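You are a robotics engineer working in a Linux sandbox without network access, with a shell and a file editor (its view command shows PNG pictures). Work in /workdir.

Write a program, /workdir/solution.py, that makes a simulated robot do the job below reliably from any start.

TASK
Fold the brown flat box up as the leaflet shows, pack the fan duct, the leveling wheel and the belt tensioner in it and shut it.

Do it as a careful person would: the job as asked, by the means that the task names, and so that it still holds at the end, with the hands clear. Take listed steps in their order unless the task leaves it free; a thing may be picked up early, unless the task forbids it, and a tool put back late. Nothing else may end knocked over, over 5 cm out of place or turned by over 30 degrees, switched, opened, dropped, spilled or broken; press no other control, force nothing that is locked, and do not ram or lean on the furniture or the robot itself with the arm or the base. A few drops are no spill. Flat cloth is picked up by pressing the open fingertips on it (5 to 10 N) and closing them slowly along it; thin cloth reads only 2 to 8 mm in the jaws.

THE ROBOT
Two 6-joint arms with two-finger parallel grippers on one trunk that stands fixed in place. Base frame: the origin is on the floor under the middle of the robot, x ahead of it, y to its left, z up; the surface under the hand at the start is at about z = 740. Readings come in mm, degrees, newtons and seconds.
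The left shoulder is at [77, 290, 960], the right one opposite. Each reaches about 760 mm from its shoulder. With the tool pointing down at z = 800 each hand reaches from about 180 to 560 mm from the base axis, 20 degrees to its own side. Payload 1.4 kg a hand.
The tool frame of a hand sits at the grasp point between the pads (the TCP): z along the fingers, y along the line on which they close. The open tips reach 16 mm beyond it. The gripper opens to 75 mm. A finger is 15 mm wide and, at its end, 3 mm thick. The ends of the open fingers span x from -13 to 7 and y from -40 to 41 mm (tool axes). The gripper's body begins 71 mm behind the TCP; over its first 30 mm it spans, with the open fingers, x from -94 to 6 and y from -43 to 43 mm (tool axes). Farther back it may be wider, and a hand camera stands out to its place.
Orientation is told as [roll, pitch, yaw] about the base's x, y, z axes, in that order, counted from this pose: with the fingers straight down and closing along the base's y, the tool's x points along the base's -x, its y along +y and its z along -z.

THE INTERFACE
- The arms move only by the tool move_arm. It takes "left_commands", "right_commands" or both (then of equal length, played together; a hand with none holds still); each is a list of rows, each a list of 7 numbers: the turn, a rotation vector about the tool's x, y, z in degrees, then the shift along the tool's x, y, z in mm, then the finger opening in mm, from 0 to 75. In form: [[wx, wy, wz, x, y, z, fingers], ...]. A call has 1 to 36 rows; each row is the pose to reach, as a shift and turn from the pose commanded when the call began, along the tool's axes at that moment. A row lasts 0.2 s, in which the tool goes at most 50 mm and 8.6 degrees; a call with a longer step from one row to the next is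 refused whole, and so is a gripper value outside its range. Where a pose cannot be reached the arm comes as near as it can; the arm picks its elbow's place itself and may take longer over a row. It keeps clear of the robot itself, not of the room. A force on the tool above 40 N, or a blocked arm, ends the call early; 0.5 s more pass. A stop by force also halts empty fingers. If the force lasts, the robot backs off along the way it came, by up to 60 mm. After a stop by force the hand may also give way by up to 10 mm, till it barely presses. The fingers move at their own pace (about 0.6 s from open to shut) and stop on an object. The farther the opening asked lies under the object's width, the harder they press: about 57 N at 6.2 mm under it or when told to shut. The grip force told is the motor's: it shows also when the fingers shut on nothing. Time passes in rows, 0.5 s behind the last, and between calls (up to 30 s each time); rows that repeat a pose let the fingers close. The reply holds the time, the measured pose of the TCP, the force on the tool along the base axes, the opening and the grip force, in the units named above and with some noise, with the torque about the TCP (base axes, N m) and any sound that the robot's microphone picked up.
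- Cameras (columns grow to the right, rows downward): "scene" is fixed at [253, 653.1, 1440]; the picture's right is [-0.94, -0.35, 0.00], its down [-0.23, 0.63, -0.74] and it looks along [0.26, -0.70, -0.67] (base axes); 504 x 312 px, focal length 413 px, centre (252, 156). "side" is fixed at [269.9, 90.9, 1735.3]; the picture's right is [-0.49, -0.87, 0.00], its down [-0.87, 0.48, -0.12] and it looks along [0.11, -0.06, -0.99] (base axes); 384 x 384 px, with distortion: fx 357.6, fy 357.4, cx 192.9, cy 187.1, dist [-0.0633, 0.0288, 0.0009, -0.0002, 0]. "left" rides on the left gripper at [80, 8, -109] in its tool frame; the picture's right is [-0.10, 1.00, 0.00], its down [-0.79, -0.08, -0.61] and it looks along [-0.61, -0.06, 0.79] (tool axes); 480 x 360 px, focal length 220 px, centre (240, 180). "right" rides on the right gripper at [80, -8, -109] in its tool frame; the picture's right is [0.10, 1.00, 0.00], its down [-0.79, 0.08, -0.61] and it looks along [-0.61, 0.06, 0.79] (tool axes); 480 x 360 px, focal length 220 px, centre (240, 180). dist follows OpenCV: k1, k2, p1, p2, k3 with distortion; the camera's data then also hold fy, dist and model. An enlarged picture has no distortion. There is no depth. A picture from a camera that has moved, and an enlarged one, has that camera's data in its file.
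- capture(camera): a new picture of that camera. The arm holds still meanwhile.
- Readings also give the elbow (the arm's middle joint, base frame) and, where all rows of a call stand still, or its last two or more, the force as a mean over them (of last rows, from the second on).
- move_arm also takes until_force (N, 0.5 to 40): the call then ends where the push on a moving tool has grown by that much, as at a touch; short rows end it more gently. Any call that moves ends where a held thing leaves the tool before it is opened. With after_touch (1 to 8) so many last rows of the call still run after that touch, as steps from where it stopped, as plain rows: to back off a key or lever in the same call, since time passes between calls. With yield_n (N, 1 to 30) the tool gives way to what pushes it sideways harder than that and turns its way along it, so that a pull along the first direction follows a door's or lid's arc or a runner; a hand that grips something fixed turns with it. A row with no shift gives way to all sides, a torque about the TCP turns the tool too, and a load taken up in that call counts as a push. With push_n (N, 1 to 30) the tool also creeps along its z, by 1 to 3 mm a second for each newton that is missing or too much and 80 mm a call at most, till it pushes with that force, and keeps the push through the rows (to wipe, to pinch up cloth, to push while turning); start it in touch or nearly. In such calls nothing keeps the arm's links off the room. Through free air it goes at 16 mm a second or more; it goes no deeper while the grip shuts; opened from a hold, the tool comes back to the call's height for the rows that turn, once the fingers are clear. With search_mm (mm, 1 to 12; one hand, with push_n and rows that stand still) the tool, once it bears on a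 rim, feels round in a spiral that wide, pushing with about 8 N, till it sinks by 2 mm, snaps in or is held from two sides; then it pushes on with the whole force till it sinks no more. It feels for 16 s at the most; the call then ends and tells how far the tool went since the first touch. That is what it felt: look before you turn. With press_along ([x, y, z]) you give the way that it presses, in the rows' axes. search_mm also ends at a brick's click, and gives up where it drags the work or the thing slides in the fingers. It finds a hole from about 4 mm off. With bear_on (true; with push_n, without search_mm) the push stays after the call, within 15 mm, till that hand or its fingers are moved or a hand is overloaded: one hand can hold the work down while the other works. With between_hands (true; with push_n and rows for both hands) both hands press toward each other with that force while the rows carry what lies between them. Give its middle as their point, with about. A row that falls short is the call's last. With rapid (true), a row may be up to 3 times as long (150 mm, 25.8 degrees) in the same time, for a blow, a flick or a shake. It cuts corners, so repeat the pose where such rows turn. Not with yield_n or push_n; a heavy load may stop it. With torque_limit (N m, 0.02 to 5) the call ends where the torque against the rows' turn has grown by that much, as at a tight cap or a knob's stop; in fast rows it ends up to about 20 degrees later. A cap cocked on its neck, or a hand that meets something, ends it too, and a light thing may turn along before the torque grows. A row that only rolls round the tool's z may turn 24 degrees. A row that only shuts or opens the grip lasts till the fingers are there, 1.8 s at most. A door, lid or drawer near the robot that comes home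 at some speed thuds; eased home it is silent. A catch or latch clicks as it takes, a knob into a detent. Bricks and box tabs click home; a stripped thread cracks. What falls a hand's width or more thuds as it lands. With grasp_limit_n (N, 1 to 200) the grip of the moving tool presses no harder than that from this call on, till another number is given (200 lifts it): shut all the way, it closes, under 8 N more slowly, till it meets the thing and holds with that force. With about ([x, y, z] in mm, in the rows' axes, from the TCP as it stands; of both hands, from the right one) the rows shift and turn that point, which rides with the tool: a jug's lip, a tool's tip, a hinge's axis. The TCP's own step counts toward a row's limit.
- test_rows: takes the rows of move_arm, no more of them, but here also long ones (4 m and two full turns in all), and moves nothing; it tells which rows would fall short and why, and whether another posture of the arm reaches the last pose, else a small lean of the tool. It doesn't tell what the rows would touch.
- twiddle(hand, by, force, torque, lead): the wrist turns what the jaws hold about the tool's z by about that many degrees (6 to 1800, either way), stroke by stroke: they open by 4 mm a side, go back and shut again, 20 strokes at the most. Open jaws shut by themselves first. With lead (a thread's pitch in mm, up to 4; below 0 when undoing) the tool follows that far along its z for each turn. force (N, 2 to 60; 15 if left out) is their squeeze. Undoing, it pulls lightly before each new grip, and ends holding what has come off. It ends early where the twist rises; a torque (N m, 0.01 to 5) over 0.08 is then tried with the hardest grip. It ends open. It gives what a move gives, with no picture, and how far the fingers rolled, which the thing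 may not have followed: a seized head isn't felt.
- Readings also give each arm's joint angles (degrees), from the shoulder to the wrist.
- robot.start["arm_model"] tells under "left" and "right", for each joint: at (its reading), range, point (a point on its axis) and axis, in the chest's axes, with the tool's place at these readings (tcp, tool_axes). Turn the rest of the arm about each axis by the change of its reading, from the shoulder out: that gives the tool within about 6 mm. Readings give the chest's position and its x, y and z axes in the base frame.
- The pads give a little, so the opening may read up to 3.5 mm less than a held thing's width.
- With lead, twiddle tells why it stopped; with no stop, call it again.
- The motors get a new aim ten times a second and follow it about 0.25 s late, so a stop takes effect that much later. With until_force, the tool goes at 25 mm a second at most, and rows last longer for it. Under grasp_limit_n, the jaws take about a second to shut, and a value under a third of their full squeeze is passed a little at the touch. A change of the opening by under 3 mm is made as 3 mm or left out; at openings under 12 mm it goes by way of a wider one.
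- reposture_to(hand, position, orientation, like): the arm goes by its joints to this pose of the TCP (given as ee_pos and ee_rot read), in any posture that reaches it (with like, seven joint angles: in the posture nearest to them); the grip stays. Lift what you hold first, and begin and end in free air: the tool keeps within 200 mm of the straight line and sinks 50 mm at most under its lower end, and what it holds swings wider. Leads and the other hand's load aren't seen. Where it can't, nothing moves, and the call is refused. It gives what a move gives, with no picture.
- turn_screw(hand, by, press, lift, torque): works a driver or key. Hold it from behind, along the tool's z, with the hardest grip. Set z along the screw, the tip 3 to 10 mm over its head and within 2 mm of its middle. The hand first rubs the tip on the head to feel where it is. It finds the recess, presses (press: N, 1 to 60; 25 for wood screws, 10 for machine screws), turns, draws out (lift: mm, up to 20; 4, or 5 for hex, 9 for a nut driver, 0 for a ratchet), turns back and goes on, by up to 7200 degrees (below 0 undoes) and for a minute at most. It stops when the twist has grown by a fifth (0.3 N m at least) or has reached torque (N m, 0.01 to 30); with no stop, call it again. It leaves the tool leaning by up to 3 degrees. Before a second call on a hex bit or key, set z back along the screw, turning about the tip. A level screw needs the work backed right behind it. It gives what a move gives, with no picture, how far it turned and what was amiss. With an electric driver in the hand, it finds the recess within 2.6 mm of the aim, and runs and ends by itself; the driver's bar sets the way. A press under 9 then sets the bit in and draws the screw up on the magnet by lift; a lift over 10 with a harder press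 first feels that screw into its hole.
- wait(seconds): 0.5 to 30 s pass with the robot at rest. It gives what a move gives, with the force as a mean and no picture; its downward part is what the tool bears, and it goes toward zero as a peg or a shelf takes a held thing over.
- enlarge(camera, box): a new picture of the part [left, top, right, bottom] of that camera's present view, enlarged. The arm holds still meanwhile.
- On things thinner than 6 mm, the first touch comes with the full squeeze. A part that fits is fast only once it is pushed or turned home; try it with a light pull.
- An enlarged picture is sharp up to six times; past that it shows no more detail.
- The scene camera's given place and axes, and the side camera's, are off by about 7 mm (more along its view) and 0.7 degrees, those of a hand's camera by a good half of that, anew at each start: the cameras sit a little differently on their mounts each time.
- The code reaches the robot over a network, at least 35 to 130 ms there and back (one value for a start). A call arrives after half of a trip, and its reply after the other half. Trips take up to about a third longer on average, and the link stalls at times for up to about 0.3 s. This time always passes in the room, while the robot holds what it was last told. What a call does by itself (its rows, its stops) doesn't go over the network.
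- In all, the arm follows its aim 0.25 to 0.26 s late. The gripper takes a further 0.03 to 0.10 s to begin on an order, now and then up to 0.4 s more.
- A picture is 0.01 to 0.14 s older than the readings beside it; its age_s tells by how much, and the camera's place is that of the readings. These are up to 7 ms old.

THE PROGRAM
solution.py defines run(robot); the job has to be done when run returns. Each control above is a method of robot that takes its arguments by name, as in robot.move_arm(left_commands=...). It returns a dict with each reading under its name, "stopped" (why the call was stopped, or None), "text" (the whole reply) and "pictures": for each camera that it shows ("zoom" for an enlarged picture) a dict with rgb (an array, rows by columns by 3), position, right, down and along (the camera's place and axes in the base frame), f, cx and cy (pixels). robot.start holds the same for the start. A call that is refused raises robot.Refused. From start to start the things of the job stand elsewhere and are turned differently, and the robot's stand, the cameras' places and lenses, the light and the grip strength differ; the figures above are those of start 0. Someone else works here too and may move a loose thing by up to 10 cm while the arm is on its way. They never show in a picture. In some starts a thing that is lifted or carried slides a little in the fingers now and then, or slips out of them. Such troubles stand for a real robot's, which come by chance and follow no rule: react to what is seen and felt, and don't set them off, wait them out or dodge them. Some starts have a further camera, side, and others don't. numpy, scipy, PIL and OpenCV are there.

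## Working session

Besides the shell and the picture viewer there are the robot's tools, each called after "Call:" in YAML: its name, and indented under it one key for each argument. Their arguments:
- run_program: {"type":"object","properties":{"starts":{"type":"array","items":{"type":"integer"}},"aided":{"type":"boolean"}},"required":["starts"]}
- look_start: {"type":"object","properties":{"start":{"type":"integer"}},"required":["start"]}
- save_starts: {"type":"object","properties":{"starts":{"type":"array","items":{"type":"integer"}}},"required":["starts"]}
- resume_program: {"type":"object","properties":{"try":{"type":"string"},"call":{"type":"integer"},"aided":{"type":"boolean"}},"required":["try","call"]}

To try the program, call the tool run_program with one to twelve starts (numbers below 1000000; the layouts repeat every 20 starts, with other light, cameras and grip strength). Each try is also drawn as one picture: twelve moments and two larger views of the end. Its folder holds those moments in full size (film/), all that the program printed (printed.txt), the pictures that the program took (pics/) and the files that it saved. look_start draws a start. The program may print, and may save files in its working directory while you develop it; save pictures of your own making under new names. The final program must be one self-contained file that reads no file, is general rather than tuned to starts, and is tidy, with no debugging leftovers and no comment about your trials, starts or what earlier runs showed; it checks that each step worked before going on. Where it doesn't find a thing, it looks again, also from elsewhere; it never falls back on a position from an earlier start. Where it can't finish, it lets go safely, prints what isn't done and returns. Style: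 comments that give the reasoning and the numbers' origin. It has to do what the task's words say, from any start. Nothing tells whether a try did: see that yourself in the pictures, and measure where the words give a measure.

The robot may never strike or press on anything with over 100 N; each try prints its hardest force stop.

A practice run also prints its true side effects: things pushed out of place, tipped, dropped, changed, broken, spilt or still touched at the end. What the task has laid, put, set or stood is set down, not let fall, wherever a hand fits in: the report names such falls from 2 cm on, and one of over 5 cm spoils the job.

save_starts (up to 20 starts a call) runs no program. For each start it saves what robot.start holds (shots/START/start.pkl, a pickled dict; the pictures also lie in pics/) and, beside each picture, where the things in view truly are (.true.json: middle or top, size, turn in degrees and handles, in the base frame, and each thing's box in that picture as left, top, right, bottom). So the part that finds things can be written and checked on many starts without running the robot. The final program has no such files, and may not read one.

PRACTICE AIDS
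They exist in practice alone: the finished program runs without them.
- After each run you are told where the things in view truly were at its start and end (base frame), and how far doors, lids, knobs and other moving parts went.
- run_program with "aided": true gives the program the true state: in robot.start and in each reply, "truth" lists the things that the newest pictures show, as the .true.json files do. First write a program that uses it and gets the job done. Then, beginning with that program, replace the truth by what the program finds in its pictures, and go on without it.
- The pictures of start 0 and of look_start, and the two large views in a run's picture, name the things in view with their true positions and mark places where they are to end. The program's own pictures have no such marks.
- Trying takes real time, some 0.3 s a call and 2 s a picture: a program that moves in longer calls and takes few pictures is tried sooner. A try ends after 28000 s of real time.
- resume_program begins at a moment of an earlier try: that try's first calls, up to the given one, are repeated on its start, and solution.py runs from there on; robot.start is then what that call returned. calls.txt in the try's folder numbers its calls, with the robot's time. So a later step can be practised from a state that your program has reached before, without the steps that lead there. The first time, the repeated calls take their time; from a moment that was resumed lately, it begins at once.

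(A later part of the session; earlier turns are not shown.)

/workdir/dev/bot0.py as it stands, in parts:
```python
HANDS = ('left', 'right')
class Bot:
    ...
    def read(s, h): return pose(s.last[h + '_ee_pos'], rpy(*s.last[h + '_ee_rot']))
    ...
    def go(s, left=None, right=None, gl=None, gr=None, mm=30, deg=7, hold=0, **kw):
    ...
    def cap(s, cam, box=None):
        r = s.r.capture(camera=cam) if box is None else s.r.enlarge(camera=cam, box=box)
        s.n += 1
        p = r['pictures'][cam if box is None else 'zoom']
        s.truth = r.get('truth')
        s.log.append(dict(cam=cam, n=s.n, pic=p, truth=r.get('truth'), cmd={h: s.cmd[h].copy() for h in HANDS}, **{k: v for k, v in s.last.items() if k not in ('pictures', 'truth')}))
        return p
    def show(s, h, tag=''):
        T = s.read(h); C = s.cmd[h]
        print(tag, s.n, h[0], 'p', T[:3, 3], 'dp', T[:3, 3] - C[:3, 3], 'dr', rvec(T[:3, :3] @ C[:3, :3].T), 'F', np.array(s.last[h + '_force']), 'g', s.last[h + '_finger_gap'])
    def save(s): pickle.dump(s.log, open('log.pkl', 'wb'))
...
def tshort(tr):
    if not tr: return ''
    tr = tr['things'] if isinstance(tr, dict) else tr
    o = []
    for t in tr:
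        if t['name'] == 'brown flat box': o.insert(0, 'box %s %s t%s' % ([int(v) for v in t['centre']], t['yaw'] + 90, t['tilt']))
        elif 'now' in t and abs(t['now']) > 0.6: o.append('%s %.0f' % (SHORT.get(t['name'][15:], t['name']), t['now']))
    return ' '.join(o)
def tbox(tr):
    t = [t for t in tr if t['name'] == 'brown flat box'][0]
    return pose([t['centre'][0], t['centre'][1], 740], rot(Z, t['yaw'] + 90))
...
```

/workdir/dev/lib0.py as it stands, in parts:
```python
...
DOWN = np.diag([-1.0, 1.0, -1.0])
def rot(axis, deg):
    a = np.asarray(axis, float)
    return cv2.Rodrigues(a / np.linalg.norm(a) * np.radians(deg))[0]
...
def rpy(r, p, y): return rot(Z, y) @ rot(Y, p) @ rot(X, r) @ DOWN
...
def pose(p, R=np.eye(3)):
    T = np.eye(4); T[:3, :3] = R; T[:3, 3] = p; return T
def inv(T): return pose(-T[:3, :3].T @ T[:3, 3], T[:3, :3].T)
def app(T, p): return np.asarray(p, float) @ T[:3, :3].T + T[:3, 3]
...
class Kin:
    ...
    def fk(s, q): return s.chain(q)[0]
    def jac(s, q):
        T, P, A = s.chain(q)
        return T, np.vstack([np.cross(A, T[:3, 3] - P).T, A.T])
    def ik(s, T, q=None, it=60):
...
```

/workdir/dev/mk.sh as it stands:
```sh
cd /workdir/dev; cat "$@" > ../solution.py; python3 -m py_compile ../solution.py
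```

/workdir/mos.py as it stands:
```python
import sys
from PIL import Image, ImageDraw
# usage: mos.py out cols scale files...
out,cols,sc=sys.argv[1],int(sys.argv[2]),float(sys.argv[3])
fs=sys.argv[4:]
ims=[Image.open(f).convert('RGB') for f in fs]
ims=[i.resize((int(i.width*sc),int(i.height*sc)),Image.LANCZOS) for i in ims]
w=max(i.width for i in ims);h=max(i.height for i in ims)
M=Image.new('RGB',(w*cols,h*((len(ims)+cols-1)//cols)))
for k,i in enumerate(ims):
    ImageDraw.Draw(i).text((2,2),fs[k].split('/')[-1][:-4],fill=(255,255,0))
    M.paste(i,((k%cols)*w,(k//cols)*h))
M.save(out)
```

Call:
run_program:
  starts: [0]
  aided: true

```text
start 0: the program ran to its end; ended at 35 s after 30 calls; force stops 0; side effects: spares box is still touched; picture: runs/006_start0/film.png
truly, at the start (base frame, mm): brown flat box middle [347.0, 92.0, 741.0], turned -83.0 degrees; fan duct middle [334.0, -163.0, 753.0], turned -74.0 degrees; brown flat box inside top [349.0, 92.0, 743.0], turned -83.0 degrees; leveling wheel middle [412.0, -148.0, 753.0], turned -80.0 degrees; belt tensioner middle [491.0, -134.0, 753.0], turned -88.0 degrees; spares tray middle [412.0, -148.0, 744.0], turned -80.0 degrees; brown flat box left side middle [335.0, 195.0, 741.0], turned to 0.0 degrees (shut 90.0, open 0.0); brown flat box front wall middle [260.0, 82.0, 741.0], turned to -0.0 degrees (shut 90.0, open 0.0); brown flat box left front ear middle [245.0, 184.0, 741.0], turned to -0.0 degrees (shut 90.0, open 0.0); brown flat box wall top middle [235.0, 79.0, 741.0], turned to -0.0 degrees (shut 90.0, open 0.0); brown flat box inner wall middle [211.0, 76.0, 741.0], turned to 0.0 degrees (shut 90.0, open 0.0); brown flat box left back ear middle [422.0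, 205.0, 741.0], turned to 0.0 degrees (shut 90.0, open 0.0); brown flat box back wall middle [435.0, 103.0, 741.0], turned to -0.0 degrees (shut 90.0, open 0.0); brown flat box right side middle [360.0, -10.0, 741.0], turned to 0.0 degrees (shut 90.0, open 0.0); brown flat box right front ear middle [270.0, -21.0, 741.0], turned to -0.0 degrees (shut 90.0, open 0.0); brown flat box right back ear middle [447.0, 1.0, 741.0], turned to 0.0 degrees (shut 90.0, open 0.0)
truly, at the end (base frame, mm): brown flat box middle [347.0, 91.0, 741.0], turned -83.0 degrees; fan duct middle [334.0, -163.0, 753.0], turned -74.0 degrees; brown flat box inside top [349.0, 92.0, 743.0], turned -83.0 degrees; leveling wheel middle [412.0, -148.0, 753.0], turned -80.0 degrees; belt tensioner middle [491.0, -134.0, 753.0], turned -88.0 degrees; brown flat box left side middle [335.0, 194.0, 741.0], turned to 0.0 degrees (shut 90.0, open 0.0); brown flat box right side middle [360.0, -11.0, 742.0], turned to 0.1 degrees (shut 90.0, open 0.0); brown flat box back wall middle [435.0, 102.0, 741.0], turned to 0.0 degrees (shut 90.0, open 0.0); brown flat box left back ear middle [422.0, 204.0, 742.0], turned to 0.0 degrees (shut 90.0, open 0.0); brown flat box front wall middle [260.0, 81.0, 742.0], turned to 0.0 degrees (shut 90.0, open 0.0); brown flat box left front ear middle [245.0, 183.0, 742.0], turned to 0.0 degrees (shut 90.0, open 0.0); brown flat box right back ear middle [447.0, 0.0, 742.0], turned to 0.0 degrees (shut 90.0, open 0.0); brown flat box right front ear middle [270.0, -22.0, 742.0], turned to -0.0 degrees (shut 90.0, open 0.0); spares tray middle [412.0, -148.0, 744.0], turned -80.0 degrees; brown flat box wall top middle [235.0, 78.0, 742.0], turned to -0.0 degrees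 (shut 90.0, open 0.0); brown flat box inner wall middle [211.0, 75.0, 742.0], turned to -0.0 degrees (shut 90.0, open 0.0)
truly, parts that move: brown flat box left side turns from 90 (shut) to 0 (open) degrees: 0 at the start, 0 to 0 on the way, 0 at the end; brown flat box front wall turns from 90 (shut) to 0 (open) degrees: -0 at the start, -0 to -0 on the way, 0 at the end; brown flat box left front ear turns from 90 (shut) to 0 (open) degrees: -0 at the start, -0 to -0 on the way, 0 at the end; brown flat box wall top turns from 90 (shut) to 0 (open) degrees: -0 at the start, -0 to -0 on the way, -0 at the end; brown flat box inner wall turns from 90 (shut) to 0 (open) degrees: 0 at the start, 0 to 0 on the way, -0 at the end; brown flat box left back ear turns from 90 (shut) to 0 (open) degrees: 0 at the start, 0 to 0 on the way, 0 at the end; brown flat box back wall turns from 90 (shut) to 0 (open) degrees: -0 at the start, -0 to -0 on the way, 0 at the end; brown flat box right side turns from 90 (shut) to 0 (open) degrees: 0 at the start, 0 to 0.1 on the way, 0.1 at the end
r [-0.1 -0.2 -0. ] F [-4.   0.7  1.6] g 0.0
10 6 r p [366.4 -55.5 765. ] dp [ 1.4 -0.6  1.1] dr [-0.2 -0.4 -0.2] F [-0.5 -0.7  1.1] g 0.0
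5 7 l p [341.4 137.4 761.5] dp [-0.1  0.3  1.5] dr [ 0.  -0.1 -0.1] F [-0.9 -0.6  0.8] g 0.0
5 7 r p [366.7 -54.9 760. ] dp [ 1.7 -0.   1.1] dr [-0.2 -0.4 -0.2] F [-0.2 -0.5  1.1] g 0.0
0 8 l p [341.7 137.3 758.5] dp [0.2 0.2 3.5] dr [-0.1 -0.1 -0.1] F [-2.   0.8  2. ] g 0.0
0 8 r p [366.8 -55.1 758.3] dp [ 1.8 -0.2  4.4] dr [-0.2 -0.4 -0.2] F [-0.7 -1.1  2.8] g 0.0
-5 9 l p [341.4 136.9 758.2] dp [-0.1 -0.2  8.2] dr [-0.3 -0.  -0.1] F [-1.1  0.5  5.8] g 0.0
-5 9 r p [366.6 -55.  758. ] dp [ 1.6 -0.1  9.1] dr [-0.2 -0.4 -0.2] F [-0.7 -0.9  4.8] g 0.0
-10 10 l p [341.2 136.6 757.5] dp [-0.3 -0.5 12.5] dr [-1.1  0.5  0.1] F [-2.8  1.6  8.8] g 0.0
-10 10 r p [366.7 -55.  758. ] dp [ 1.7 -0.1  9.1] dr [-0.2 -0.4 -0.2] F [-0.1 -1.7  5. ] g 0.0
-15 11 l p [341.1 136.4 757. ] dp [-0.4 -0.7 17. ] dr [-1.1  0.6  0.2] F [-1.3  4.4 11.9] g 0.0
-15 11 r p [366.7 -55.  758. ] dp [ 1.7 -0.1  9.1] dr [-0.2 -0.4 -0.2] F [-0.7 -1.5  5.4] g 0.0
-132 14 r p [365.4 -47.1 758.2] dp [ 1.3 -0.1  6.3] dr [-0.1 -0.3 -0.1] F [-1.3 -2.3  5.2] g 0.0
box [347, 92, 741] 7.0 t0
-126 15 r p [365.1 -46.6 758.2] dp [ 1.8 -5.6  6.3] dr [-0.3 -0.  -0.6] F [-1.2 -5.4  3.4] g 0.0
box [347, 92, 741] 7.0 t0
-120 16 r p [364.8 -40.6 758.4] dp [ 2.2 -5.6  6.5] dr [-0.5 -0.1 -0.5] F [-1.6 -3.4  4.1] g 0.0
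box [347, 92, 741] 7.0 t0
-115 17 r p [364.9 -39.9 758.3] dp [ 2.9 -9.8  6.4] dr [-0.7  0.2 -0.7] F [-1.  -4.8  4. ] g 0.0
box [347, 92, 741] 7.0 t0
10 19 r p [364.1 -37.7 758.7] dp [ 2.2 -8.6 -0.9] dr [-1.  -0.  -0.5] F [ 1.8 -2.2  0.5] g 0.0
box [347, 92, 741] 7.0 t0
20 20 r p [360.7 -38.1 758.9] dp [ -1.  -10.5  -6.2] dr [-1.7  0.5 -0.4] F [ 0.6 -2.6 -1.2] g 0.0
box [347, 92, 741] 7.0 t0
35 22 r p [360.6 -27.5 768.5] dp [-0.6 -3.8 -4.3] dr [-1.1  0.1  0. ] F [-0.5 -0.2 -0.8] g 0.0
box [347, 92, 741] 7.0 t0
50 23 r p [361.  -21.6 774.5] dp [ 0.5 -3.7 -4.6] dr [-0.8 -0.1 -0.1] F [-0.1 -0.7 -1.4] g 0.0
box [347, 92, 741] 7.0 t0
70 24 r p [359.5 -11.1 780.9] dp [ 0.2 -3.1 -4. ] dr [-0.6  0.  -0.1] F [-0.3 -0.1 -0.3] g 0.0
box [347, 92, 741] 7.0 t0
90 26 r p [358.4   1.5 786.2] dp [ 0.5 -1.7 -0.7] dr [-0.1 -0.1 -0. ] F [-0.6  0.   0. ] g 0.0
box [347, 92, 741] 7.0 t0
110 27 r p [356.3  13.6 786.3] dp [-0.2 -0.8  1.4] dr [ 0.2 -0.1  0.1] F [-1.5 -1.4  1.1] g 0.0
box [347, 92, 741] 7.0 t0
box [347, 92, 741] 7.0 t0
box [347, 92, 741] 7.0 t0
box [347, 91, 741] 7.0 t0
```

```bash
cd /workdir/runs/006*; head -6 printed.txt; python3 /workdir/mos.py /workdir/v/a.png 3 1 $(ls pics/*right.png pics/*left.png | grep -v 000_)
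```

```text
10 6 l p [341.7 137.8 765.7] dp [0.2 0.7 0.7] dr [-0.1 -0.2 -0. ] F [-4.   0.7  1.6] g 0.0
10 6 r p [366.4 -55.5 765. ] dp [ 1.4 -0.6  1.1] dr [-0.2 -0.4 -0.2] F [-0.5 -0.7  1.1] g 0.0
5 7 l p [341.4 137.4 761.5] dp [-0.1  0.3  1.5] dr [ 0.  -0.1 -0.1] F [-0.9 -0.6  0.8] g 0.0
5 7 r p [366.7 -54.9 760. ] dp [ 1.7 -0.   1.1] dr [-0.2 -0.4 -0.2] F [-0.2 -0.5  1.1] g 0.0
0 8 l p [341.7 137.3 758.5] dp [0.2 0.2 3.5] dr [-0.1 -0.1 -0.1] F [-2.   0.8  2. ] g 0.0
0 8 r p [366.8 -55.1 758.3] dp [ 1.8 -0.2  4.4] dr [-0.2 -0.4 -0.2] F [-0.7 -1.1  2.8] g 0.0
```

View /workdir/v/a.png

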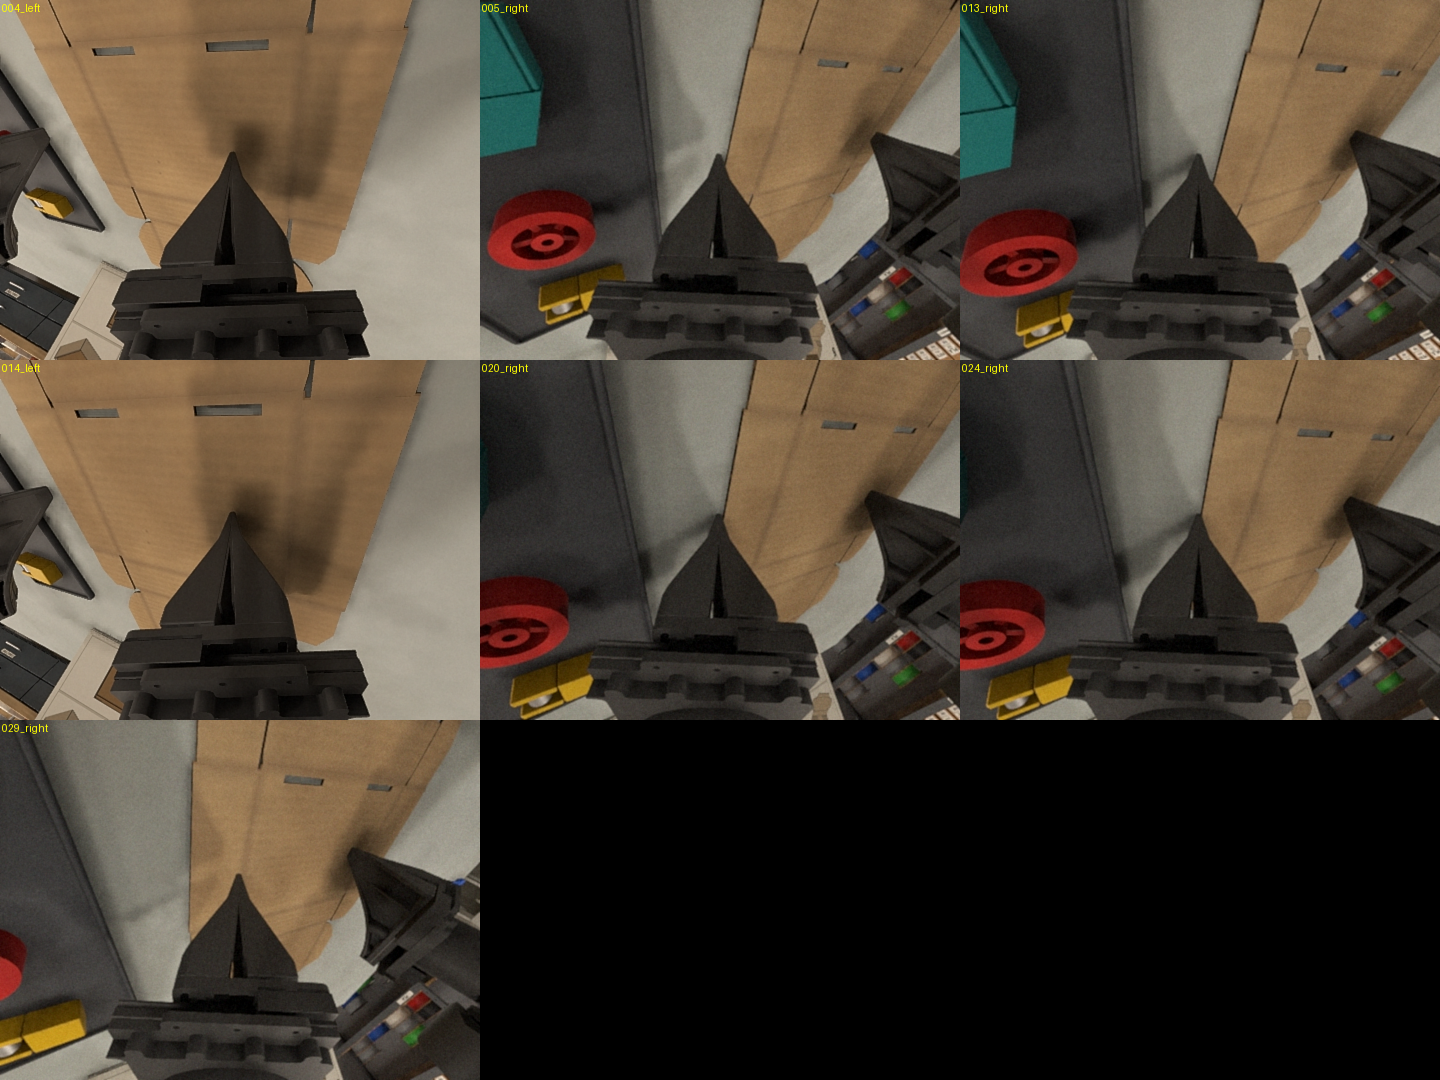

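```bash
cd /workdir/dev; cat > e2.py <<'E'
def ang(b, name):
    for t in b.last['truth']:
        if t['name'] == 'brown flat box ' + name: return t['now']
def run(robot):
    b = Bot(robot)
    B = tbox(robot.start['truth'])
    def tip(p, R, off=0): return B @ pose(np.array(p, float) - R @ [0, off, 16], R)
    RL = rot(X, -20) @ DOWN
    b.go(left=[tip([0, 45, 40], RL), tip([0, 45, -22], RL)], right=tip([0, -140, 60], rot(X, 30) @ DOWN), gl=0, gr=0)
    b.show('left')
    for tilt, g, d in ((14, 0, 22), (30, 30, 22), (10, 30, 22), (55, 30, 22)):
        RR = rot(X, tilt) @ DOWN; off = -g / 2
        print('variant', tilt, g, d)
        b.go(right=[tip([0, -135, 30], RR, off), tip([0, -135, 0], RR, off)], gr=g, hold=1); b.show('right')
        b.go(right=tip([0, -125 + d, 0], RR, off), mm=6, hold=1); b.show('right')
        for a in (15, 30, 50):
            r = 43.5 - d
            b.go(right=tip([0, -81.5 - r * np.cos(np.radians(a)), r * np.sin(np.radians(a))], RR, off), mm=3); b.show('right', a); print(tshort(b.last['truth']))
        if ang(b, 'right side') > 10: break
    b.cap('right')
    for y, z in ((-100, 25), (-90, 30), (-80, 30), (-65, 30), (-50, 22)):
        b.go(right=[tip([0, -115, 15], RR, off), tip([0, y, z], RR, off)], mm=10, hold=2); b.show('right'); print(tshort(b.last['truth']))
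        b.go(right=tip([0, -125, 15], RR, off), hold=2); print('  rel', tshort(b.last['truth']))
    b.last = robot.wait(seconds=4); print(tshort(b.last['truth']))
    b.save()
E
sh mk.sh lib0.py bot0.py e2.py
```

```text
(no output)
```

Call:
run_program:
  starts: [0]
  aided: true

```text
start 0: the program ran to its end; ended at 52 s after 33 calls; force stops 0; side effects: spares box is still touched; picture: runs/007_start0/film.png
truly, at the start (base frame, mm): brown flat box middle [347.0, 92.0, 741.0], turned -83.0 degrees; fan duct middle [334.0, -163.0, 753.0], turned -74.0 degrees; brown flat box inside top [349.0, 92.0, 743.0], turned -83.0 degrees; leveling wheel middle [412.0, -148.0, 753.0], turned -80.0 degrees; belt tensioner middle [491.0, -134.0, 753.0], turned -88.0 degrees; spares tray middle [412.0, -148.0, 744.0], turned -80.0 degrees; brown flat box left side middle [335.0, 195.0, 741.0], turned to 0.0 degrees (shut 90.0, open 0.0); brown flat box front wall middle [260.0, 82.0, 741.0], turned to -0.0 degrees (shut 90.0, open 0.0); brown flat box left front ear middle [245.0, 184.0, 741.0], turned to -0.0 degrees (shut 90.0, open 0.0); brown flat box wall top middle [235.0, 79.0, 741.0], turned to -0.0 degrees (shut 90.0, open 0.0); brown flat box inner wall middle [211.0, 76.0, 741.0], turned to 0.0 degrees (shut 90.0, open 0.0); brown flat box left back ear middle [422.0, 205.0, 741.0], turned to 0.0 degrees (shut 90.0, open 0.0); brown flat box back wall middle [435.0, 103.0, 741.0], turned to -0.0 degrees (shut 90.0, open 0.0); brown flat box right side middle [360.0, -10.0, 741.0], turned to 0.0 degrees (shut 90.0, open 0.0); brown flat box right front ear middle [270.0, -21.0, 741.0], turned to -0.0 degrees (shut 90.0, open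 0.0); brown flat box right back ear middle [447.0, 1.0, 741.0], turned to 0.0 degrees (shut 90.0, open 0.0)
truly, at the end (base frame, mm): brown flat box middle [347.0, 91.0, 741.0], turned -83.0 degrees; fan duct middle [334.0, -163.0, 753.0], turned -74.0 degrees; brown flat box inside top [349.0, 91.0, 743.0], turned -83.0 degrees; leveling wheel middle [412.0, -148.0, 753.0], turned -80.0 degrees; belt tensioner middle [491.0, -134.0, 753.0], turned -88.0 degrees; brown flat box right side middle [359.0, -12.0, 742.0], turned to 0.4 degrees (shut 90.0, open 0.0); brown flat box left side middle [335.0, 193.0, 742.0], turned to 0.1 degrees (shut 90.0, open 0.0); brown flat box right back ear middle [446.0, -1.0, 742.0], turned to 0.0 degrees (shut 90.0, open 0.0); brown flat box right front ear middle [270.0, -22.0, 742.0], turned to -0.0 degrees (shut 90.0, open 0.0); brown flat box left back ear middle [422.0, 203.0, 742.0], turned to 0.1 degrees (shut 90.0, open 0.0); brown flat box back wall middle [435.0, 101.0, 741.0], turned to 0.1 degrees (shut 90.0, open 0.0); brown flat box left front ear middle [246.0, 183.0, 742.0], turned to -0.0 degrees (shut 90.0, open 0.0); brown flat box front wall middle [260.0, 81.0, 742.0], turned to 0.0 degrees (shut 90.0, open 0.0); spares tray middle [412.0, -148.0, 744.0], turned -80.0 degrees; brown flat box wall top middle [235.0, 78.0, 742.0], turned to -0.0 degrees (shut 90.0, open 0.0); brown flat box inner wall middle [211.0, 75.0, 742.0], turned to -0.0 degrees (shut 90.0, open 0.0)
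truly, parts that move: brown flat box left side turns from 90 (shut) to 0 (open) degrees: 0 at the start, 0 to 0.1 on the way, 0.1 at the end; brown flat box front wall turns from 90 (shut) to 0 (open) degrees: -0 at the start, -0 to -0 on the way, 0 at the end; brown flat box left front ear turns from 90 (shut) to 0 (open) degrees: -0 at the start, -0 to -0 on the way, -0 at the end; brown flat box wall top turns from 90 (shut) to 0 (open) degrees: -0 at the start, -0 to -0 on the way, -0 at the end; brown flat box inner wall turns from 90 (shut) to 0 (open) degrees: 0 at the start, 0 to 0 on the way, -0 at the end; brown flat box left back ear turns from 90 (shut) to 0 (open) degrees: 0 at the start, 0 to 0.1 on the way, 0.1 at the end; brown flat box back wall turns from 90 (shut) to 0 (open) degrees: -0 at the start, -0 to 0.1 on the way, 0.1 at the end; brown flat box right side turns from 90 (shut) to 0 (open) degrees: 0 at the start, 0 to 7.7 on the way, 0.4 at the end
 30.0
 8 r p [363.  -21.4 765.8] dp [  4.1 -16.1   4.4] dr [-2.1  0.3 -1.2] F [-1.5 -6.5  5. ] g 30.3
15 9 r p [363.1 -21.3 766.1] dp [  4.2 -16.7  -0.8] dr [-2.5  0.1 -1.2] F [ 0.4 -6.6  1.6] g 30.3
box [347, 92, 741] 7.0 t0
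30 10 r p [362.9 -20.9 766.3] dp [  4.3 -18.5  -5.8] dr [-3.3 -0.2 -1.2] F [ 0.8 -5.4 -0.4] g 30.3
box [347, 92, 741] 7.0 t0
50 11 r p [358.3 -20.6 766.6] dp [  0.3 -22.9 -11.2] dr [-4.6  0.5 -1. ] F [-0.1 -6.8  0.2] g 30.3
box [347, 92, 741] 7.0 t0
variant 10 30 22
 12 r p [363.  -30.5 760.5] dp [ 1.  -0.4  2.1] dr [ 0.1  0.1 -0. ] F [-0.5  0.2  1.6] g 30.0
 13 r p [360.2 -14.7 759.6] dp [  2.1 -16.4   1.2] dr [-2.8  0.1 -0.3] F [-1.3 -4.8  2.1] g 30.3
15 14 r p [360.  -14.6 761. ] dp [  2.  -17.   -2.9] dr [-2.9  0.1 -0.3] F [-1.4 -5.  -0.1] g 30.3
box [347, 92, 741] 7.0 t0 RS 1
30 15 r p [360.1 -14.4 762.3] dp [  2.4 -18.9  -6.8] dr [-3.4 -0.  -0.3] F [ 0.4 -3.5 -1.2] g 30.3
box [347, 92, 741] 7.0 t0 RS 3
50 16 r p [359.8 -13.7 766.1] dp [  2.6 -23.   -8.7] dr [-4.3  0.2 -0.4] F [ 0.  -3.6 -1.8] g 30.3
box [347, 92, 741] 7.0 t0 RS 8
variant 55 30 22
 17 r p [364.3 -46.3 768.8] dp [0.3 0.2 7.3] dr [ 0.6  0.2 -0.1] F [-1.6 -1.1  4.1] g 30.0
 18 r p [370.8 -32.2 769. ] dp [ 10.7 -17.5   7.5] dr [-0.5  1.  -2.8] F [  0.2 -11.8   7.9] g 30.0
15 19 r p [370.8 -31.8 769.4] dp [ 10.8 -17.8   2.4] dr [-1.1  0.8 -2.9] F [  1.7 -10.7   5. ] g 30.3
box [347, 92, 741] 7.0 t0
30 20 r p [370.7 -31.3 769.6] dp [ 10.9 -19.5  -2.6] dr [-2.1  0.5 -3. ] F [  2.6 -10.3   3.8] g 30.3
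box [347, 92, 741] 7.0 t0
50 21 r p [370.5 -30.4 770.1] dp [ 11.3 -23.3  -7.8] dr [-3.2  0.3 -3.4] F [  1.5 -10.8   3.6] g 30.3
box [347, 92, 741] 7.0 t0
 23 r p [365.2 -31.  770.5] dp [  5.5 -19.3 -16. ] dr [-4.3  0.3 -2.6] F [ 2.8 -6.7 -0.8] g 30.6
box [347, 92, 741] 7.0 t0 RS 1
  rel box [347, 92, 741] 7.0 t0 RS 1
 25 r p [356.7  -2.9 788.4] dp [-1.8 -1.1 -3.1] dr [-0.1  0.5  0. ] F [ 0.1  0.3 -0.6] g 30.0
box [347, 92, 741] 7.0 t0 RS 1
  rel box [347, 92, 741] 7.0 t0 RS 1
 27 r p [355.    6.8 789.2] dp [-2.3 -1.3 -2.3] dr [-0.1  0.6  0. ] F [ 1.  -0.7 -0.5] g 30.0
box [347, 91, 741] 7.0 t0 RS 1
  rel box [347, 91, 741] 7.0 t0 RS 1
 29 r p [354.7  22.  790.3] dp [-0.8 -1.  -1.2] dr [ 0.1  0.3 -0. ] F [-0.6 -0.3 -0.6] g 30.0
box [347, 91, 741] 7.0 t0 RS 1
  rel box [347, 91, 741] 7.0 t0 RS 1
 31 r p [353.6  37.5 784.3] dp [-0.  -0.4  0.8] dr [ 0.2 -0.1  0.1] F [-0.3 -1.2  0.8] g 30.0
box [347, 91, 741] 7.0 t0 RS 1
  rel box [347, 91, 741] 7.0 t0
box [347, 91, 741] 7.0 t0
```

```bash
cd /workdir/runs/007*; head -30 printed.txt
```

```text
 1 l p [342.6 141.2 755.7] dp [ 1.8 -0.9 22.7] dr [-2.1  0.7  0.7] F [-4.5  5.7 18.4] g 0.0
variant 14 0 22
 2 r p [364.9 -45.8 757.9] dp [1.  0.  2.4] dr [0.1 0.  0. ] F [-0.8 -1.1  2.7] g 0.0
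 3 r p [362.7 -32.2 758.1] dp [  2.7 -18.1   2.6] dr [-3.2 -0.5 -0.6] F [-1.  -6.   3.2] g 0.0
15 4 r p [362.7 -32.  758.6] dp [  2.8 -18.7  -2.5] dr [-3.6 -0.4 -0.6] F [-0.7 -5.7  1.3] g 0.0
box [347, 92, 741] 7.0 t0
30 5 r p [362.6 -31.8 760. ] dp [  2.9 -20.6  -6.3] dr [-3.9 -0.4 -0.6] F [-1.8 -6.4 -1.2] g 0.0
box [347, 92, 741] 7.0 t0 RS 2
50 6 r p [362.7 -31.  762.8] dp [  3.6 -24.5  -9.2] dr [-4.8 -0.5 -0.7] F [ 0.7 -5.4 -2.5] g 0.0
box [347, 92, 741] 7.0 t0 RS 5
variant 30 30 22
 7 r p [364.  -36.4 765.9] dp [1.2 0.6 4.5] dr [-0.2 -0.4 -0.1] F [-0.5 -0.4  2.5] g 30.0
 8 r p [363.  -21.4 765.8] dp [  4.1 -16.1   4.4] dr [-2.1  0.3 -1.2] F [-1.5 -6.5  5. ] g 30.3
15 9 r p [363.1 -21.3 766.1] dp [  4.2 -16.7  -0.8] dr [-2.5  0.1 -1.2] F [ 0.4 -6.6  1.6] g 30.3
box [347, 92, 741] 7.0 t0
30 10 r p [362.9 -20.9 766.3] dp [  4.3 -18.5  -5.8] dr [-3.3 -0.2 -1.2] F [ 0.8 -5.4 -0.4] g 30.3
box [347, 92, 741] 7.0 t0
50 11 r p [358.3 -20.6 766.6] dp [  0.3 -22.9 -11.2] dr [-4.6  0.5 -1. ] F [-0.1 -6.8  0.2] g 30.3
box [347, 92, 741] 7.0 t0
variant 10 30 22
 12 r p [363.  -30.5 760.5] dp [ 1.  -0.4  2.1] dr [ 0.1  0.1 -0. ] F [-0.5  0.2  1.6] g 30.0
 13 r p [360.2 -14.7 759.6] dp [  2.1 -16.4   1.2] dr [-2.8  0.1 -0.3] F [-1.3 -4.8  2.1] g 30.3
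15 14 r p [360.  -14.6 761. ] dp [  2.  -17.   -2.9] dr [-2.9  0.1 -0.3] F [-1.4 -5.  -0.1] g 30.3
box [347, 92, 741] 7.0 t0 RS 1
30 15 r p [360.1 -14.4 762.3] dp [  2.4 -18.9  -6.8] dr [-3.4 -0.  -0.3] F [ 0.4 -3.5 -1.2] g 30.3
box [347, 92, 741] 7.0 t0 RS 3
50 16 r p [359.8 -13.7 766.1] dp [  2.6 -23.   -8.7] dr [-4.3  0.2 -0.4] F [ 0.  -3.6 -1.8] g 30.3
box [347, 92, 741] 7.0 t0 RS 8
variant 55 30 22
 17 r p [364.3 -46.3 768.8] dp [0.3 0.2 7.3] dr [ 0.6  0.2 -0.1] F [-1.6 -1.1  4.1] g 30.0
```

```bash
cd /workdir/dev; cat > g2.py <<'E'
exec(open('lib0.py').read())
s=pickle.load(open('../shots/0/start.pkl','rb'))
K={h:Kin(s,h) for h in ('left','right')}
np.set_printoptions(precision=2)
D=[];T=[]
for run in ('006','007'):
  for l in pickle.load(open(f'../runs/{run}_start0/log.pkl','rb')):
    if 'pic' in l: continue
    for h in K:
        q=np.array(l[h+'_joint angles'])[J]
        F,Jm=K[h].jac(q)
        rd=pose(l[h+'_ee_pos'],rpy(*l[h+'_ee_rot']))
        q1,_=K[h].ik(rd,q); qc,e=K[h].ik(l['cmd'][h],q)
        Jm[:3]/=1000
        tau=-Jm.T@np.r_[l.get(h+'_mean force',l[h+'_force']),l[h+'_ft_torque']]
        D.append(np.radians(qc-q1));T.append(tau)
        if run=='007' and h=='right' and len(D)%8==0: print(F[:3,3]-rd[:3,3],qc-q1,tau)
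D=np.array(D);T=np.array(T)
for j in range(6):
    k=D[:,j]@T[:,j]/(D[:,j]@D[:,j]); print(j,k,np.std(T[:,j]-k*D[:,j]),np.abs(T[:,j]).max())
E
python3 g2.py
```

```text
[0.   0.21 0.11] [ 1.08  0.32 -0.62 -1.57 -3.09  0.82] [ 1.53 -0.25 -1.19 -0.91 -0.63  0.25]
[-0.41  0.15 -0.2 ] [ 1.63  1.26 -0.24 -2.74 -1.57  0.9 ] [ 1.55  1.04 -0.74 -0.95 -0.26  0.17]
[ 0.07 -0.33 -0.05] [ 0.17  0.11  0.35 -0.52  0.15  0.16] [-0.24  0.58  0.22 -0.07  0.07  0.03]
[0.15 0.54 0.33] [ 1.36 -0.68 -0.61 -1.68 -3.1   1.21] [ 1.06 -1.16 -1.18 -0.5  -0.58  0.19]
[0.21 0.07 0.05] [ 2.84  0.46 -0.14 -2.17 -1.65  0.78] [ 3.84  1.09  0.14 -0.19 -0.48  0.16]
[-0.3   0.09 -0.1 ] [ 0.07 -0.43 -0.21  0.16  0.17  0.  ] [ 0.06 -0.4  -0.21 -0.04 -0.17  0.04]
[0.23 0.25 0.18] [ 0.12 -0.18 -0.13  0.05  0.24  0.02] [-0.14 -0.39 -0.66 -0.27  0.08  0.06]
0 68.46963507324594 0.24163475685493294 3.841165723663721
1 64.93704410027442 0.33254503958895654 4.245194147258346
2 56.46498746426061 0.3930401476156723 2.125430849410838
3 15.116319642754128 0.23780173137713428 1.4475531277329825
4 13.111656811829404 0.153962045523221 1.3392239416267715
5 12.082802614489468 0.047723412263000406 0.35734077334758896
```

```bash
cd /workdir/dev; cat >> lib0.py <<'E'
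STIFF = np.array([75, 75, 75, 13, 12, 12.])
def pressing(K, T, F, q0=None):
    q, e = K.ik(T, q0)
    if e > 1: print('  unreachable', T[:3, 3], e, q)
    Jm = K.jac(q)[1]
    return K.fk(q + np.degrees(Jm[:3].T @ np.asarray(F, float) / 1000 / STIFF))
E
cat > e2.py <<'E'
def run(robot):
    b = Bot(robot)
    K = {h: Kin(robot.start, h) for h in HANDS}
    B = tbox(robot.start['truth'])
    def tip(h, p, R, F=(0, 0, 0), off=0): return pressing(K[h], B @ pose(np.array(p, float) - R @ [0, off, 16], R), B[:3, :3] @ F)
    def rep(h, tag=''):
        T = inv(B) @ b.read(h)
        print(tag, b.n, h[0], app(T, [0, 0, 16]), B[:3, :3].T @ b.last[h + '_force'], tshort(b.last['truth']))
    L = lambda *a: tip('left', *a); R_ = lambda *a: tip('right', *a)
    RL = rot(X, -20) @ DOWN; RR = rot(X, 15) @ DOWN
    b.go(left=[L([0, 45, 40], RL), L([0, 45, 3], RL, [0, 0, -14])], right=[R_([0, -133, 60], RR), R_([0, -133, 2], RR, [0, 0, -1])], gl=0, gr=0); rep('right'); rep('left')
    b.go(right=R_([0, -123, 2], RR, [0, 6, -1]), mm=8); rep('right')
    b.go(right=R_([0, -121, 12], RR, [0, 6, 2]), mm=4); rep('right')
    b.go(right=R_([0, -116, 20], RR, [0, 4, 2]), mm=4); rep('right')
    b.cap('side')
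    for y, z in ((-100, 25), (-82, 30), (-65, 28), (-50, 20)):
        b.go(right=[R_([0, -112, 18], RR), R_([0, y, z], RR, [0, 2, 0])], mm=12); rep('right')
        b.go(right=R_([0, -125, 15], RR)); rep('right', '  rel')
    b.last = robot.wait(seconds=3); print(tshort(b.last['truth']))
    b.cap('right'); b.cap('left')
    b.save()
E
sh mk.sh lib0.py bot0.py e2.py
```

```text
(no output)
```

Call:
run_program:
  starts: [0]
  aided: true

```text
start 0: the program ran to its end; ended at 23 s after 16 calls; force stops 0; side effects: spares box is still touched; picture: runs/008_start0/film.png
truly, at the start (base frame, mm): brown flat box middle [347.0, 92.0, 741.0], turned -83.0 degrees; fan duct middle [334.0, -163.0, 753.0], turned -74.0 degrees; brown flat box inside top [349.0, 92.0, 743.0], turned -83.0 degrees; leveling wheel middle [412.0, -148.0, 753.0], turned -80.0 degrees; belt tensioner middle [491.0, -134.0, 753.0], turned -88.0 degrees; spares tray middle [412.0, -148.0, 744.0], turned -80.0 degrees; brown flat box left side middle [335.0, 195.0, 741.0], turned to 0.0 degrees (shut 90.0, open 0.0); brown flat box front wall middle [260.0, 82.0, 741.0], turned to -0.0 degrees (shut 90.0, open 0.0); brown flat box left front ear middle [245.0, 184.0, 741.0], turned to -0.0 degrees (shut 90.0, open 0.0); brown flat box wall top middle [235.0, 79.0, 741.0], turned to -0.0 degrees (shut 90.0, open 0.0); brown flat box inner wall middle [211.0, 76.0, 741.0], turned to 0.0 degrees (shut 90.0, open 0.0); brown flat box left back ear middle [422.0, 205.0, 741.0], turned to 0.0 degrees (shut 90.0, open 0.0); brown flat box back wall middle [435.0, 103.0, 741.0], turned to -0.0 degrees (shut 90.0, open 0.0); brown flat box right side middle [360.0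, -10.0, 741.0], turned to 0.0 degrees (shut 90.0, open 0.0); brown flat box right front ear middle [270.0, -21.0, 741.0], turned to -0.0 degrees (shut 90.0, open 0.0); brown flat box right back ear middle [447.0, 1.0, 741.0], turned to 0.0 degrees (shut 90.0, open 0.0)
truly, at the end (base frame, mm): brown flat box middle [347.0, 92.0, 741.0], turned -83.0 degrees; fan duct middle [334.0, -163.0, 753.0], turned -74.0 degrees; brown flat box inside top [349.0, 92.0, 743.0], turned -83.0 degrees; leveling wheel middle [412.0, -148.0, 753.0], turned -80.0 degrees; belt tensioner middle [491.0, -134.0, 753.0], turned -88.0 degrees; brown flat box right side middle [360.0, -10.0, 742.0], turned to 1.1 degrees (shut 90.0, open 0.0); brown flat box left side middle [335.0, 194.0, 742.0], turned to 0.1 degrees (shut 90.0, open 0.0); brown flat box left front ear middle [245.0, 183.0, 742.0], turned to 0.0 degrees (shut 90.0, open 0.0); brown flat box right back ear middle [447.0, 0.0, 742.0], turned to 0.0 degrees (shut 90.0, open 0.0); brown flat box right front ear middle [270.0, -21.0, 742.0], turned to -0.0 degrees (shut 90.0, open 0.0); brown flat box left back ear middle [422.0, 205.0, 742.0], turned to 0.1 degrees (shut 90.0, open 0.0); brown flat box front wall middle [260.0, 81.0, 742.0], turned to 0.0 degrees (shut 90.0, open 0.0); brown flat box back wall middle [435.0, 103.0, 741.0], turned to 0.1 degrees (shut 90.0, open 0.0); spares tray middle [412.0, -148.0, 744.0], turned -80.0 degrees; brown flat box wall top middle [235.0, 78.0, 742.0], turned to -0.0 degrees (shut 90.0, open 0.0); brown flat box inner wall middle [211.0, 75.0, 742.0], turned to -0.0 degrees (shut 90.0, open 0.0)
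truly, parts that move: brown flat box left side turns from 90 (shut) to 0 (open) degrees: 0 at the start, 0 to 0.1 on the way, 0.1 at the end; brown flat box front wall turns from 90 (shut) to 0 (open) degrees: -0 at the start, -0 to -0 on the way, 0 at the end; brown flat box left front ear turns from 90 (shut) to 0 (open) degrees: -0 at the start, -0 to -0 on the way, 0 at the end; brown flat box wall top turns from 90 (shut) to 0 (open) degrees: -0 at the start, -0 to -0 on the way, -0 at the end; brown flat box inner wall turns from 90 (shut) to 0 (open) degrees: 0 at the start, 0 to 0 on the way, -0 at the end; brown flat box left back ear turns from 90 (shut) to 0 (open) degrees: 0 at the start, 0 to 0.1 on the way, 0.1 at the end; brown flat box back wall turns from 90 (shut) to 0 (open) degrees: -0 at the start, -0 to 0.1 on the way, 0.1 at the end; brown flat box right side turns from 90 (shut) to 0 (open) degrees: 0 at the start, 0 to 1.1 on the way, 1.1 at the end
 1 r [   0.4 -135.3    2.3] [-4.5 -2.1  3.5] box [347, 92, 741] 7.0 t0
 1 l [-9.3 56.9  0.7] [-0.3  3.8 15.6] box [347, 92, 741] 7.0 t0
 2 r [  -1.  -121.6    3.3] [-3.8 -7.2  1.6] box [347, 92, 741] 7.0 t0
 3 r [  4.7 -92.2  25.7] [ 3.7  1.8 -0.2] box [347, 92, 741] 7.0 t0 RS 1
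 4 r [  3.6 -94.2  29.5] [ 1.  -0.1 -1.3] box [347, 92, 741] 7.0 t0 RS 1
 6 r [  0.9 -92.3  27.2] [-3.4 -2.4  0.2] box [347, 92, 741] 7.0 t0 RS 1
  rel 7 r [  -1.2 -124.8   13.6] [1.7 1.  0.3] box [347, 92, 741] 7.0 t0 RS 1
 8 r [  2.2 -73.2  35.1] [-3.1 -1.2  0.4] box [347, 92, 741] 7.0 t0 RS 1
  rel 9 r [  -1.1 -125.4   13.6] [ 5.1  2.  -1.7] box [347, 92, 741] 7.0 t0 RS 1
 10 r [  2.  -55.3  33.3] [ 5.4  2.4 -1.1] box [347, 92, 741] 7.0 t0 RS 1
  rel 11 r [  -1.4 -124.8   12.9] [ 2.8  1.2 -1.8] box [347, 92, 741] 7.0 t0 RS 1
 12 r [  3.1 -40.1  26.2] [ 5.4  2.6 -0.3] box [347, 92, 741] 7.0 t0 RS 1
  rel 13 r [  -0.9 -125.9   12.9] [ 3.3  1.6 -0.8] box [347, 92, 741] 7.0 t0 RS 1
box [347, 92, 741] 7.0 t0 RS 1
```

```bash
cd /workdir/dev; cat > e2.py <<'E'
def run(robot):
    b = Bot(robot); t0 = time.time()
    K = {h: Kin(robot.start, h) for h in HANDS}
    B = tbox(robot.start['truth'])
    def tip(h, p, R, F=(0, 0, 0), off=0): return pressing(K[h], B @ pose(np.array(p, float) - R @ [0, off, 16], R), B[:3, :3] @ F)
    def rep(h, tag='', off=0):
        T = inv(B) @ b.read(h)
        print('%.0f' % (time.time() - t0), tag, b.n, h[0], app(T, [0, off, 16]), B[:3, :3].T @ b.last[h + '_force'], tshort(b.last['truth'])[18:])
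    L = lambda *a: tip('left', *a); R_ = lambda p, F=(0, 0, 0): tip('right', p, RR, F, -37.5)
    RL = rot(X, -25) @ DOWN; RR = rot(X, 15) @ DOWN
    b.go(left=[L([0, 50, 40], RL), L([0, 50, 3], RL, [0, 0, -14])], right=[R_([0, -136, 60]), R_([0, -136, 2], [0, 0, -3])], gl=0, gr=75); rep('right', '', -37.5)
    b.go(right=R_([0, -125, 2], [0, 9, -3]), mm=8); rep('right', '', -37.5)
    for y, z, f in ((-125, 2, 0), (-125, 5, 1), (-124, 9, 1), (-123, 14, 1), (-120, 20, 1)):
        b.go(right=R_([0, y, z], [0, 8, f]), mm=3); rep('right', '', -37.5)
    b.cap('left')
    for y, z in ((-100, 25), (-82, 30), (-65, 28), (-50, 20)):
        b.go(right=[R_([0, -112, 18]), R_([0, y, z], [0, 2, 0])], mm=15); rep('right', '', -37.5)
        b.go(right=R_([0, -125, 15])); rep('right', '  rel', -37.5)
    b.last = robot.wait(seconds=3); print(tshort(b.last['truth']))
    b.cap('right'); b.cap('left')
    b.save()
E
sh mk.sh lib0.py bot0.py e2.py
```

```text
(no output)
```

Call:
run_program:
  starts: [0]
  aided: true

```text
start 0: the program ran to its end; ended at 24 s after 19 calls; force stops 1, the hardest at 40 N; side effects: none; picture: runs/009_start0/film.png
truly, at the start (base frame, mm): brown flat box middle [347.0, 92.0, 741.0], turned -83.0 degrees; fan duct middle [334.0, -163.0, 753.0], turned -74.0 degrees; brown flat box inside top [349.0, 92.0, 743.0], turned -83.0 degrees; leveling wheel middle [412.0, -148.0, 753.0], turned -80.0 degrees; belt tensioner middle [491.0, -134.0, 753.0], turned -88.0 degrees; spares tray middle [412.0, -148.0, 744.0], turned -80.0 degrees; brown flat box left side middle [335.0, 195.0, 741.0], turned to 0.0 degrees (shut 90.0, open 0.0); brown flat box front wall middle [260.0, 82.0, 741.0], turned to -0.0 degrees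 (shut 90.0, open 0.0); brown flat box left front ear middle [245.0, 184.0, 741.0], turned to -0.0 degrees (shut 90.0, open 0.0); brown flat box wall top middle [235.0, 79.0, 741.0], turned to -0.0 degrees (shut 90.0, open 0.0); brown flat box inner wall middle [211.0, 76.0, 741.0], turned to 0.0 degrees (shut 90.0, open 0.0); brown flat box left back ear middle [422.0, 205.0, 741.0], turned to 0.0 degrees (shut 90.0, open 0.0); brown flat box back wall middle [435.0, 103.0, 741.0], turned to -0.0 degrees (shut 90.0, open 0.0); brown flat box right side middle [360.0, -10.0, 741.0], turned to 0.0 degrees (shut 90.0, open 0.0); brown flat box right front ear middle [270.0, -21.0, 741.0], turned to -0.0 degrees (shut 90.0, open 0.0); brown flat box right back ear middle [447.0, 1.0, 741.0], turned to 0.0 degrees (shut 90.0, open 0.0)
truly, at the end (base frame, mm): brown flat box middle [347.0, 93.0, 741.0], turned -83.0 degrees; fan duct middle [334.0, -163.0, 753.0], turned -74.0 degrees; brown flat box inside top [349.0, 93.0, 743.0], turned -83.0 degrees; leveling wheel middle [412.0, -148.0, 753.0], turned -80.0 degrees; belt tensioner middle [491.0, -134.0, 753.0], turned -88.0 degrees; brown flat box right side middle [360.0, -10.0, 742.0], turned to 0.1 degrees (shut 90.0, open 0.0); brown flat box left side middle [334.0, 195.0, 742.0], turned to 1.4 degrees (shut 90.0, open 0.0); brown flat box left front ear middle [245.0, 184.0, 742.0], turned to 0.0 degrees (shut 90.0, open 0.0); brown flat box right back ear middle [447.0, 1.0, 742.0], turned to 0.0 degrees (shut 90.0, open 0.0); brown flat box right front ear middle [270.0, -20.0, 742.0], turned to -0.0 degrees (shut 90.0, open 0.0); brown flat box left back ear middle [421.0, 206.0, 742.0], turned to 0.1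 degrees (shut 90.0, open 0.0); brown flat box front wall middle [259.0, 82.0, 742.0], turned to 0.1 degrees (shut 90.0, open 0.0); brown flat box back wall middle [435.0, 104.0, 742.0], turned to 0.1 degrees (shut 90.0, open 0.0); brown flat box wall top middle [235.0, 79.0, 742.0], turned to -0.0 degrees (shut 90.0, open 0.0); brown flat box inner wall middle [210.0, 76.0, 742.0], turned to -0.0 degrees (shut 90.0, open 0.0); spares tray middle [412.0, -148.0, 744.0], turned -80.0 degrees
truly, parts that move: brown flat box left side turns from 90 (shut) to 0 (open) degrees: 0 at the start, 0 to 2.2 on the way, 1.4 at the end; brown flat box front wall turns from 90 (shut) to 0 (open) degrees: -0 at the start, -0 to 0.1 on the way, 0.1 at the end; brown flat box left front ear turns from 90 (shut) to 0 (open) degrees: -0 at the start, -0 to -0 on the way, 0 at the end; brown flat box wall top turns from 90 (shut) to 0 (open) degrees: -0 at the start, -0 to -0 on the way, -0 at the end; brown flat box inner wall turns from 90 (shut) to 0 (open) degrees: 0 at the start, 0 to 0 on the way, -0 at the end; brown flat box left back ear turns from 90 (shut) to 0 (open) degrees: 0 at the start, 0 to 0.1 on the way, 0.1 at the end; brown flat box back wall turns from 90 (shut) to 0 (open) degrees: -0 at the start, -0 to 0.8 on the way, 0.1 at the end; brown flat box right side turns from 90 (shut) to 0 (open) degrees: 0 at the start, 0 to 7.7 on the way, 0.1 at the end
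4  1 r [  -2.  -140.6    1.6] [-3.7 -2.6  4.1]  7.0 t0
9  2 r [  -2.3 -118.7    3.1] [ 1.9 -5.9  3.3]  7.0 t0
11  3 r [  -2.  -119.1    4.3] [-3.7 -8.2  0.9]  7.0 t0 RS 1
15  4 r [  -1.8 -119.     5.7] [-0.1 -6.5 -2.6]  7.0 t0 RS 2
17  5 r [  -1.8 -118.7    7.8] [ 2.8 -4.9 -1.8]  7.0 t0 RS 5
19  6 r [  -1.8 -118.4   11.6] [ 1.3 -5.7 -3.2]  7.0 t1 RS 6 LS 1
23  7 r [  -2.3 -118.    17. ] [-2.1 -7.4 -2.6]  7.0 t2 RS 8 LS 2 BW 1
  ! 9 stopped in row 2 (left hand): the force on the tool passed its limit at 40 N (the readings are from after the stop); the commanded pose is now the measured one [('stops so far', '1, the hardest at 40 N')]
26  9 r [  -3.3 -120.9   16. ] [ 1.   1.4 -0.5]  7.0 t0 LS 1
  ! 10 None [('stops so far', '1, the hardest at 40 N')]
28   rel 10 r [  -0.5 -122.2   14.4] [-4.8 -2.3  0.7]  7.0 t0 LS 1
  ! 11 None [('stops so far', '1, the hardest at 40 N')]
30  11 r [  4.  -68.8  36.3] [-4.6 -2.6  0.9]  7.0 t0 LS 1
  ! 12 None [('stops so far', '1, the hardest at 40 N')]
31   rel 12 r [  -0.6 -121.2   13. ] [-0.4  0.3 -0.7]  7.0 t0 LS 1
  ! 13 None [('stops so far', '1, the hardest at 40 N')]
33  13 r [  4.6 -52.6  34.7] [-3.2 -2.   0.7]  7.0 t0 LS 1
  ! 14 None [('stops so far', '1, the hardest at 40 N')]
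35   rel 14 r [  -0.1 -121.6   14.4] [-3.5 -1.3  0.3]  7.0 t0 LS 1
  ! 15 None [('stops so far', '1, the hardest at 40 N')]
39  15 r [  4.1 -36.2  26.4] [-2.8 -3.2 -0.2]  7.0 t0 LS 1
  ! 16 None [('stops so far', '1, the hardest at 40 N')]
40   rel 16 r [   0.9 -122.7   13.5] [-2.4 -1.  -0.9]  7.0 t0 LS 1
box [347, 93, 741] 7.0 t0 LS 1
```

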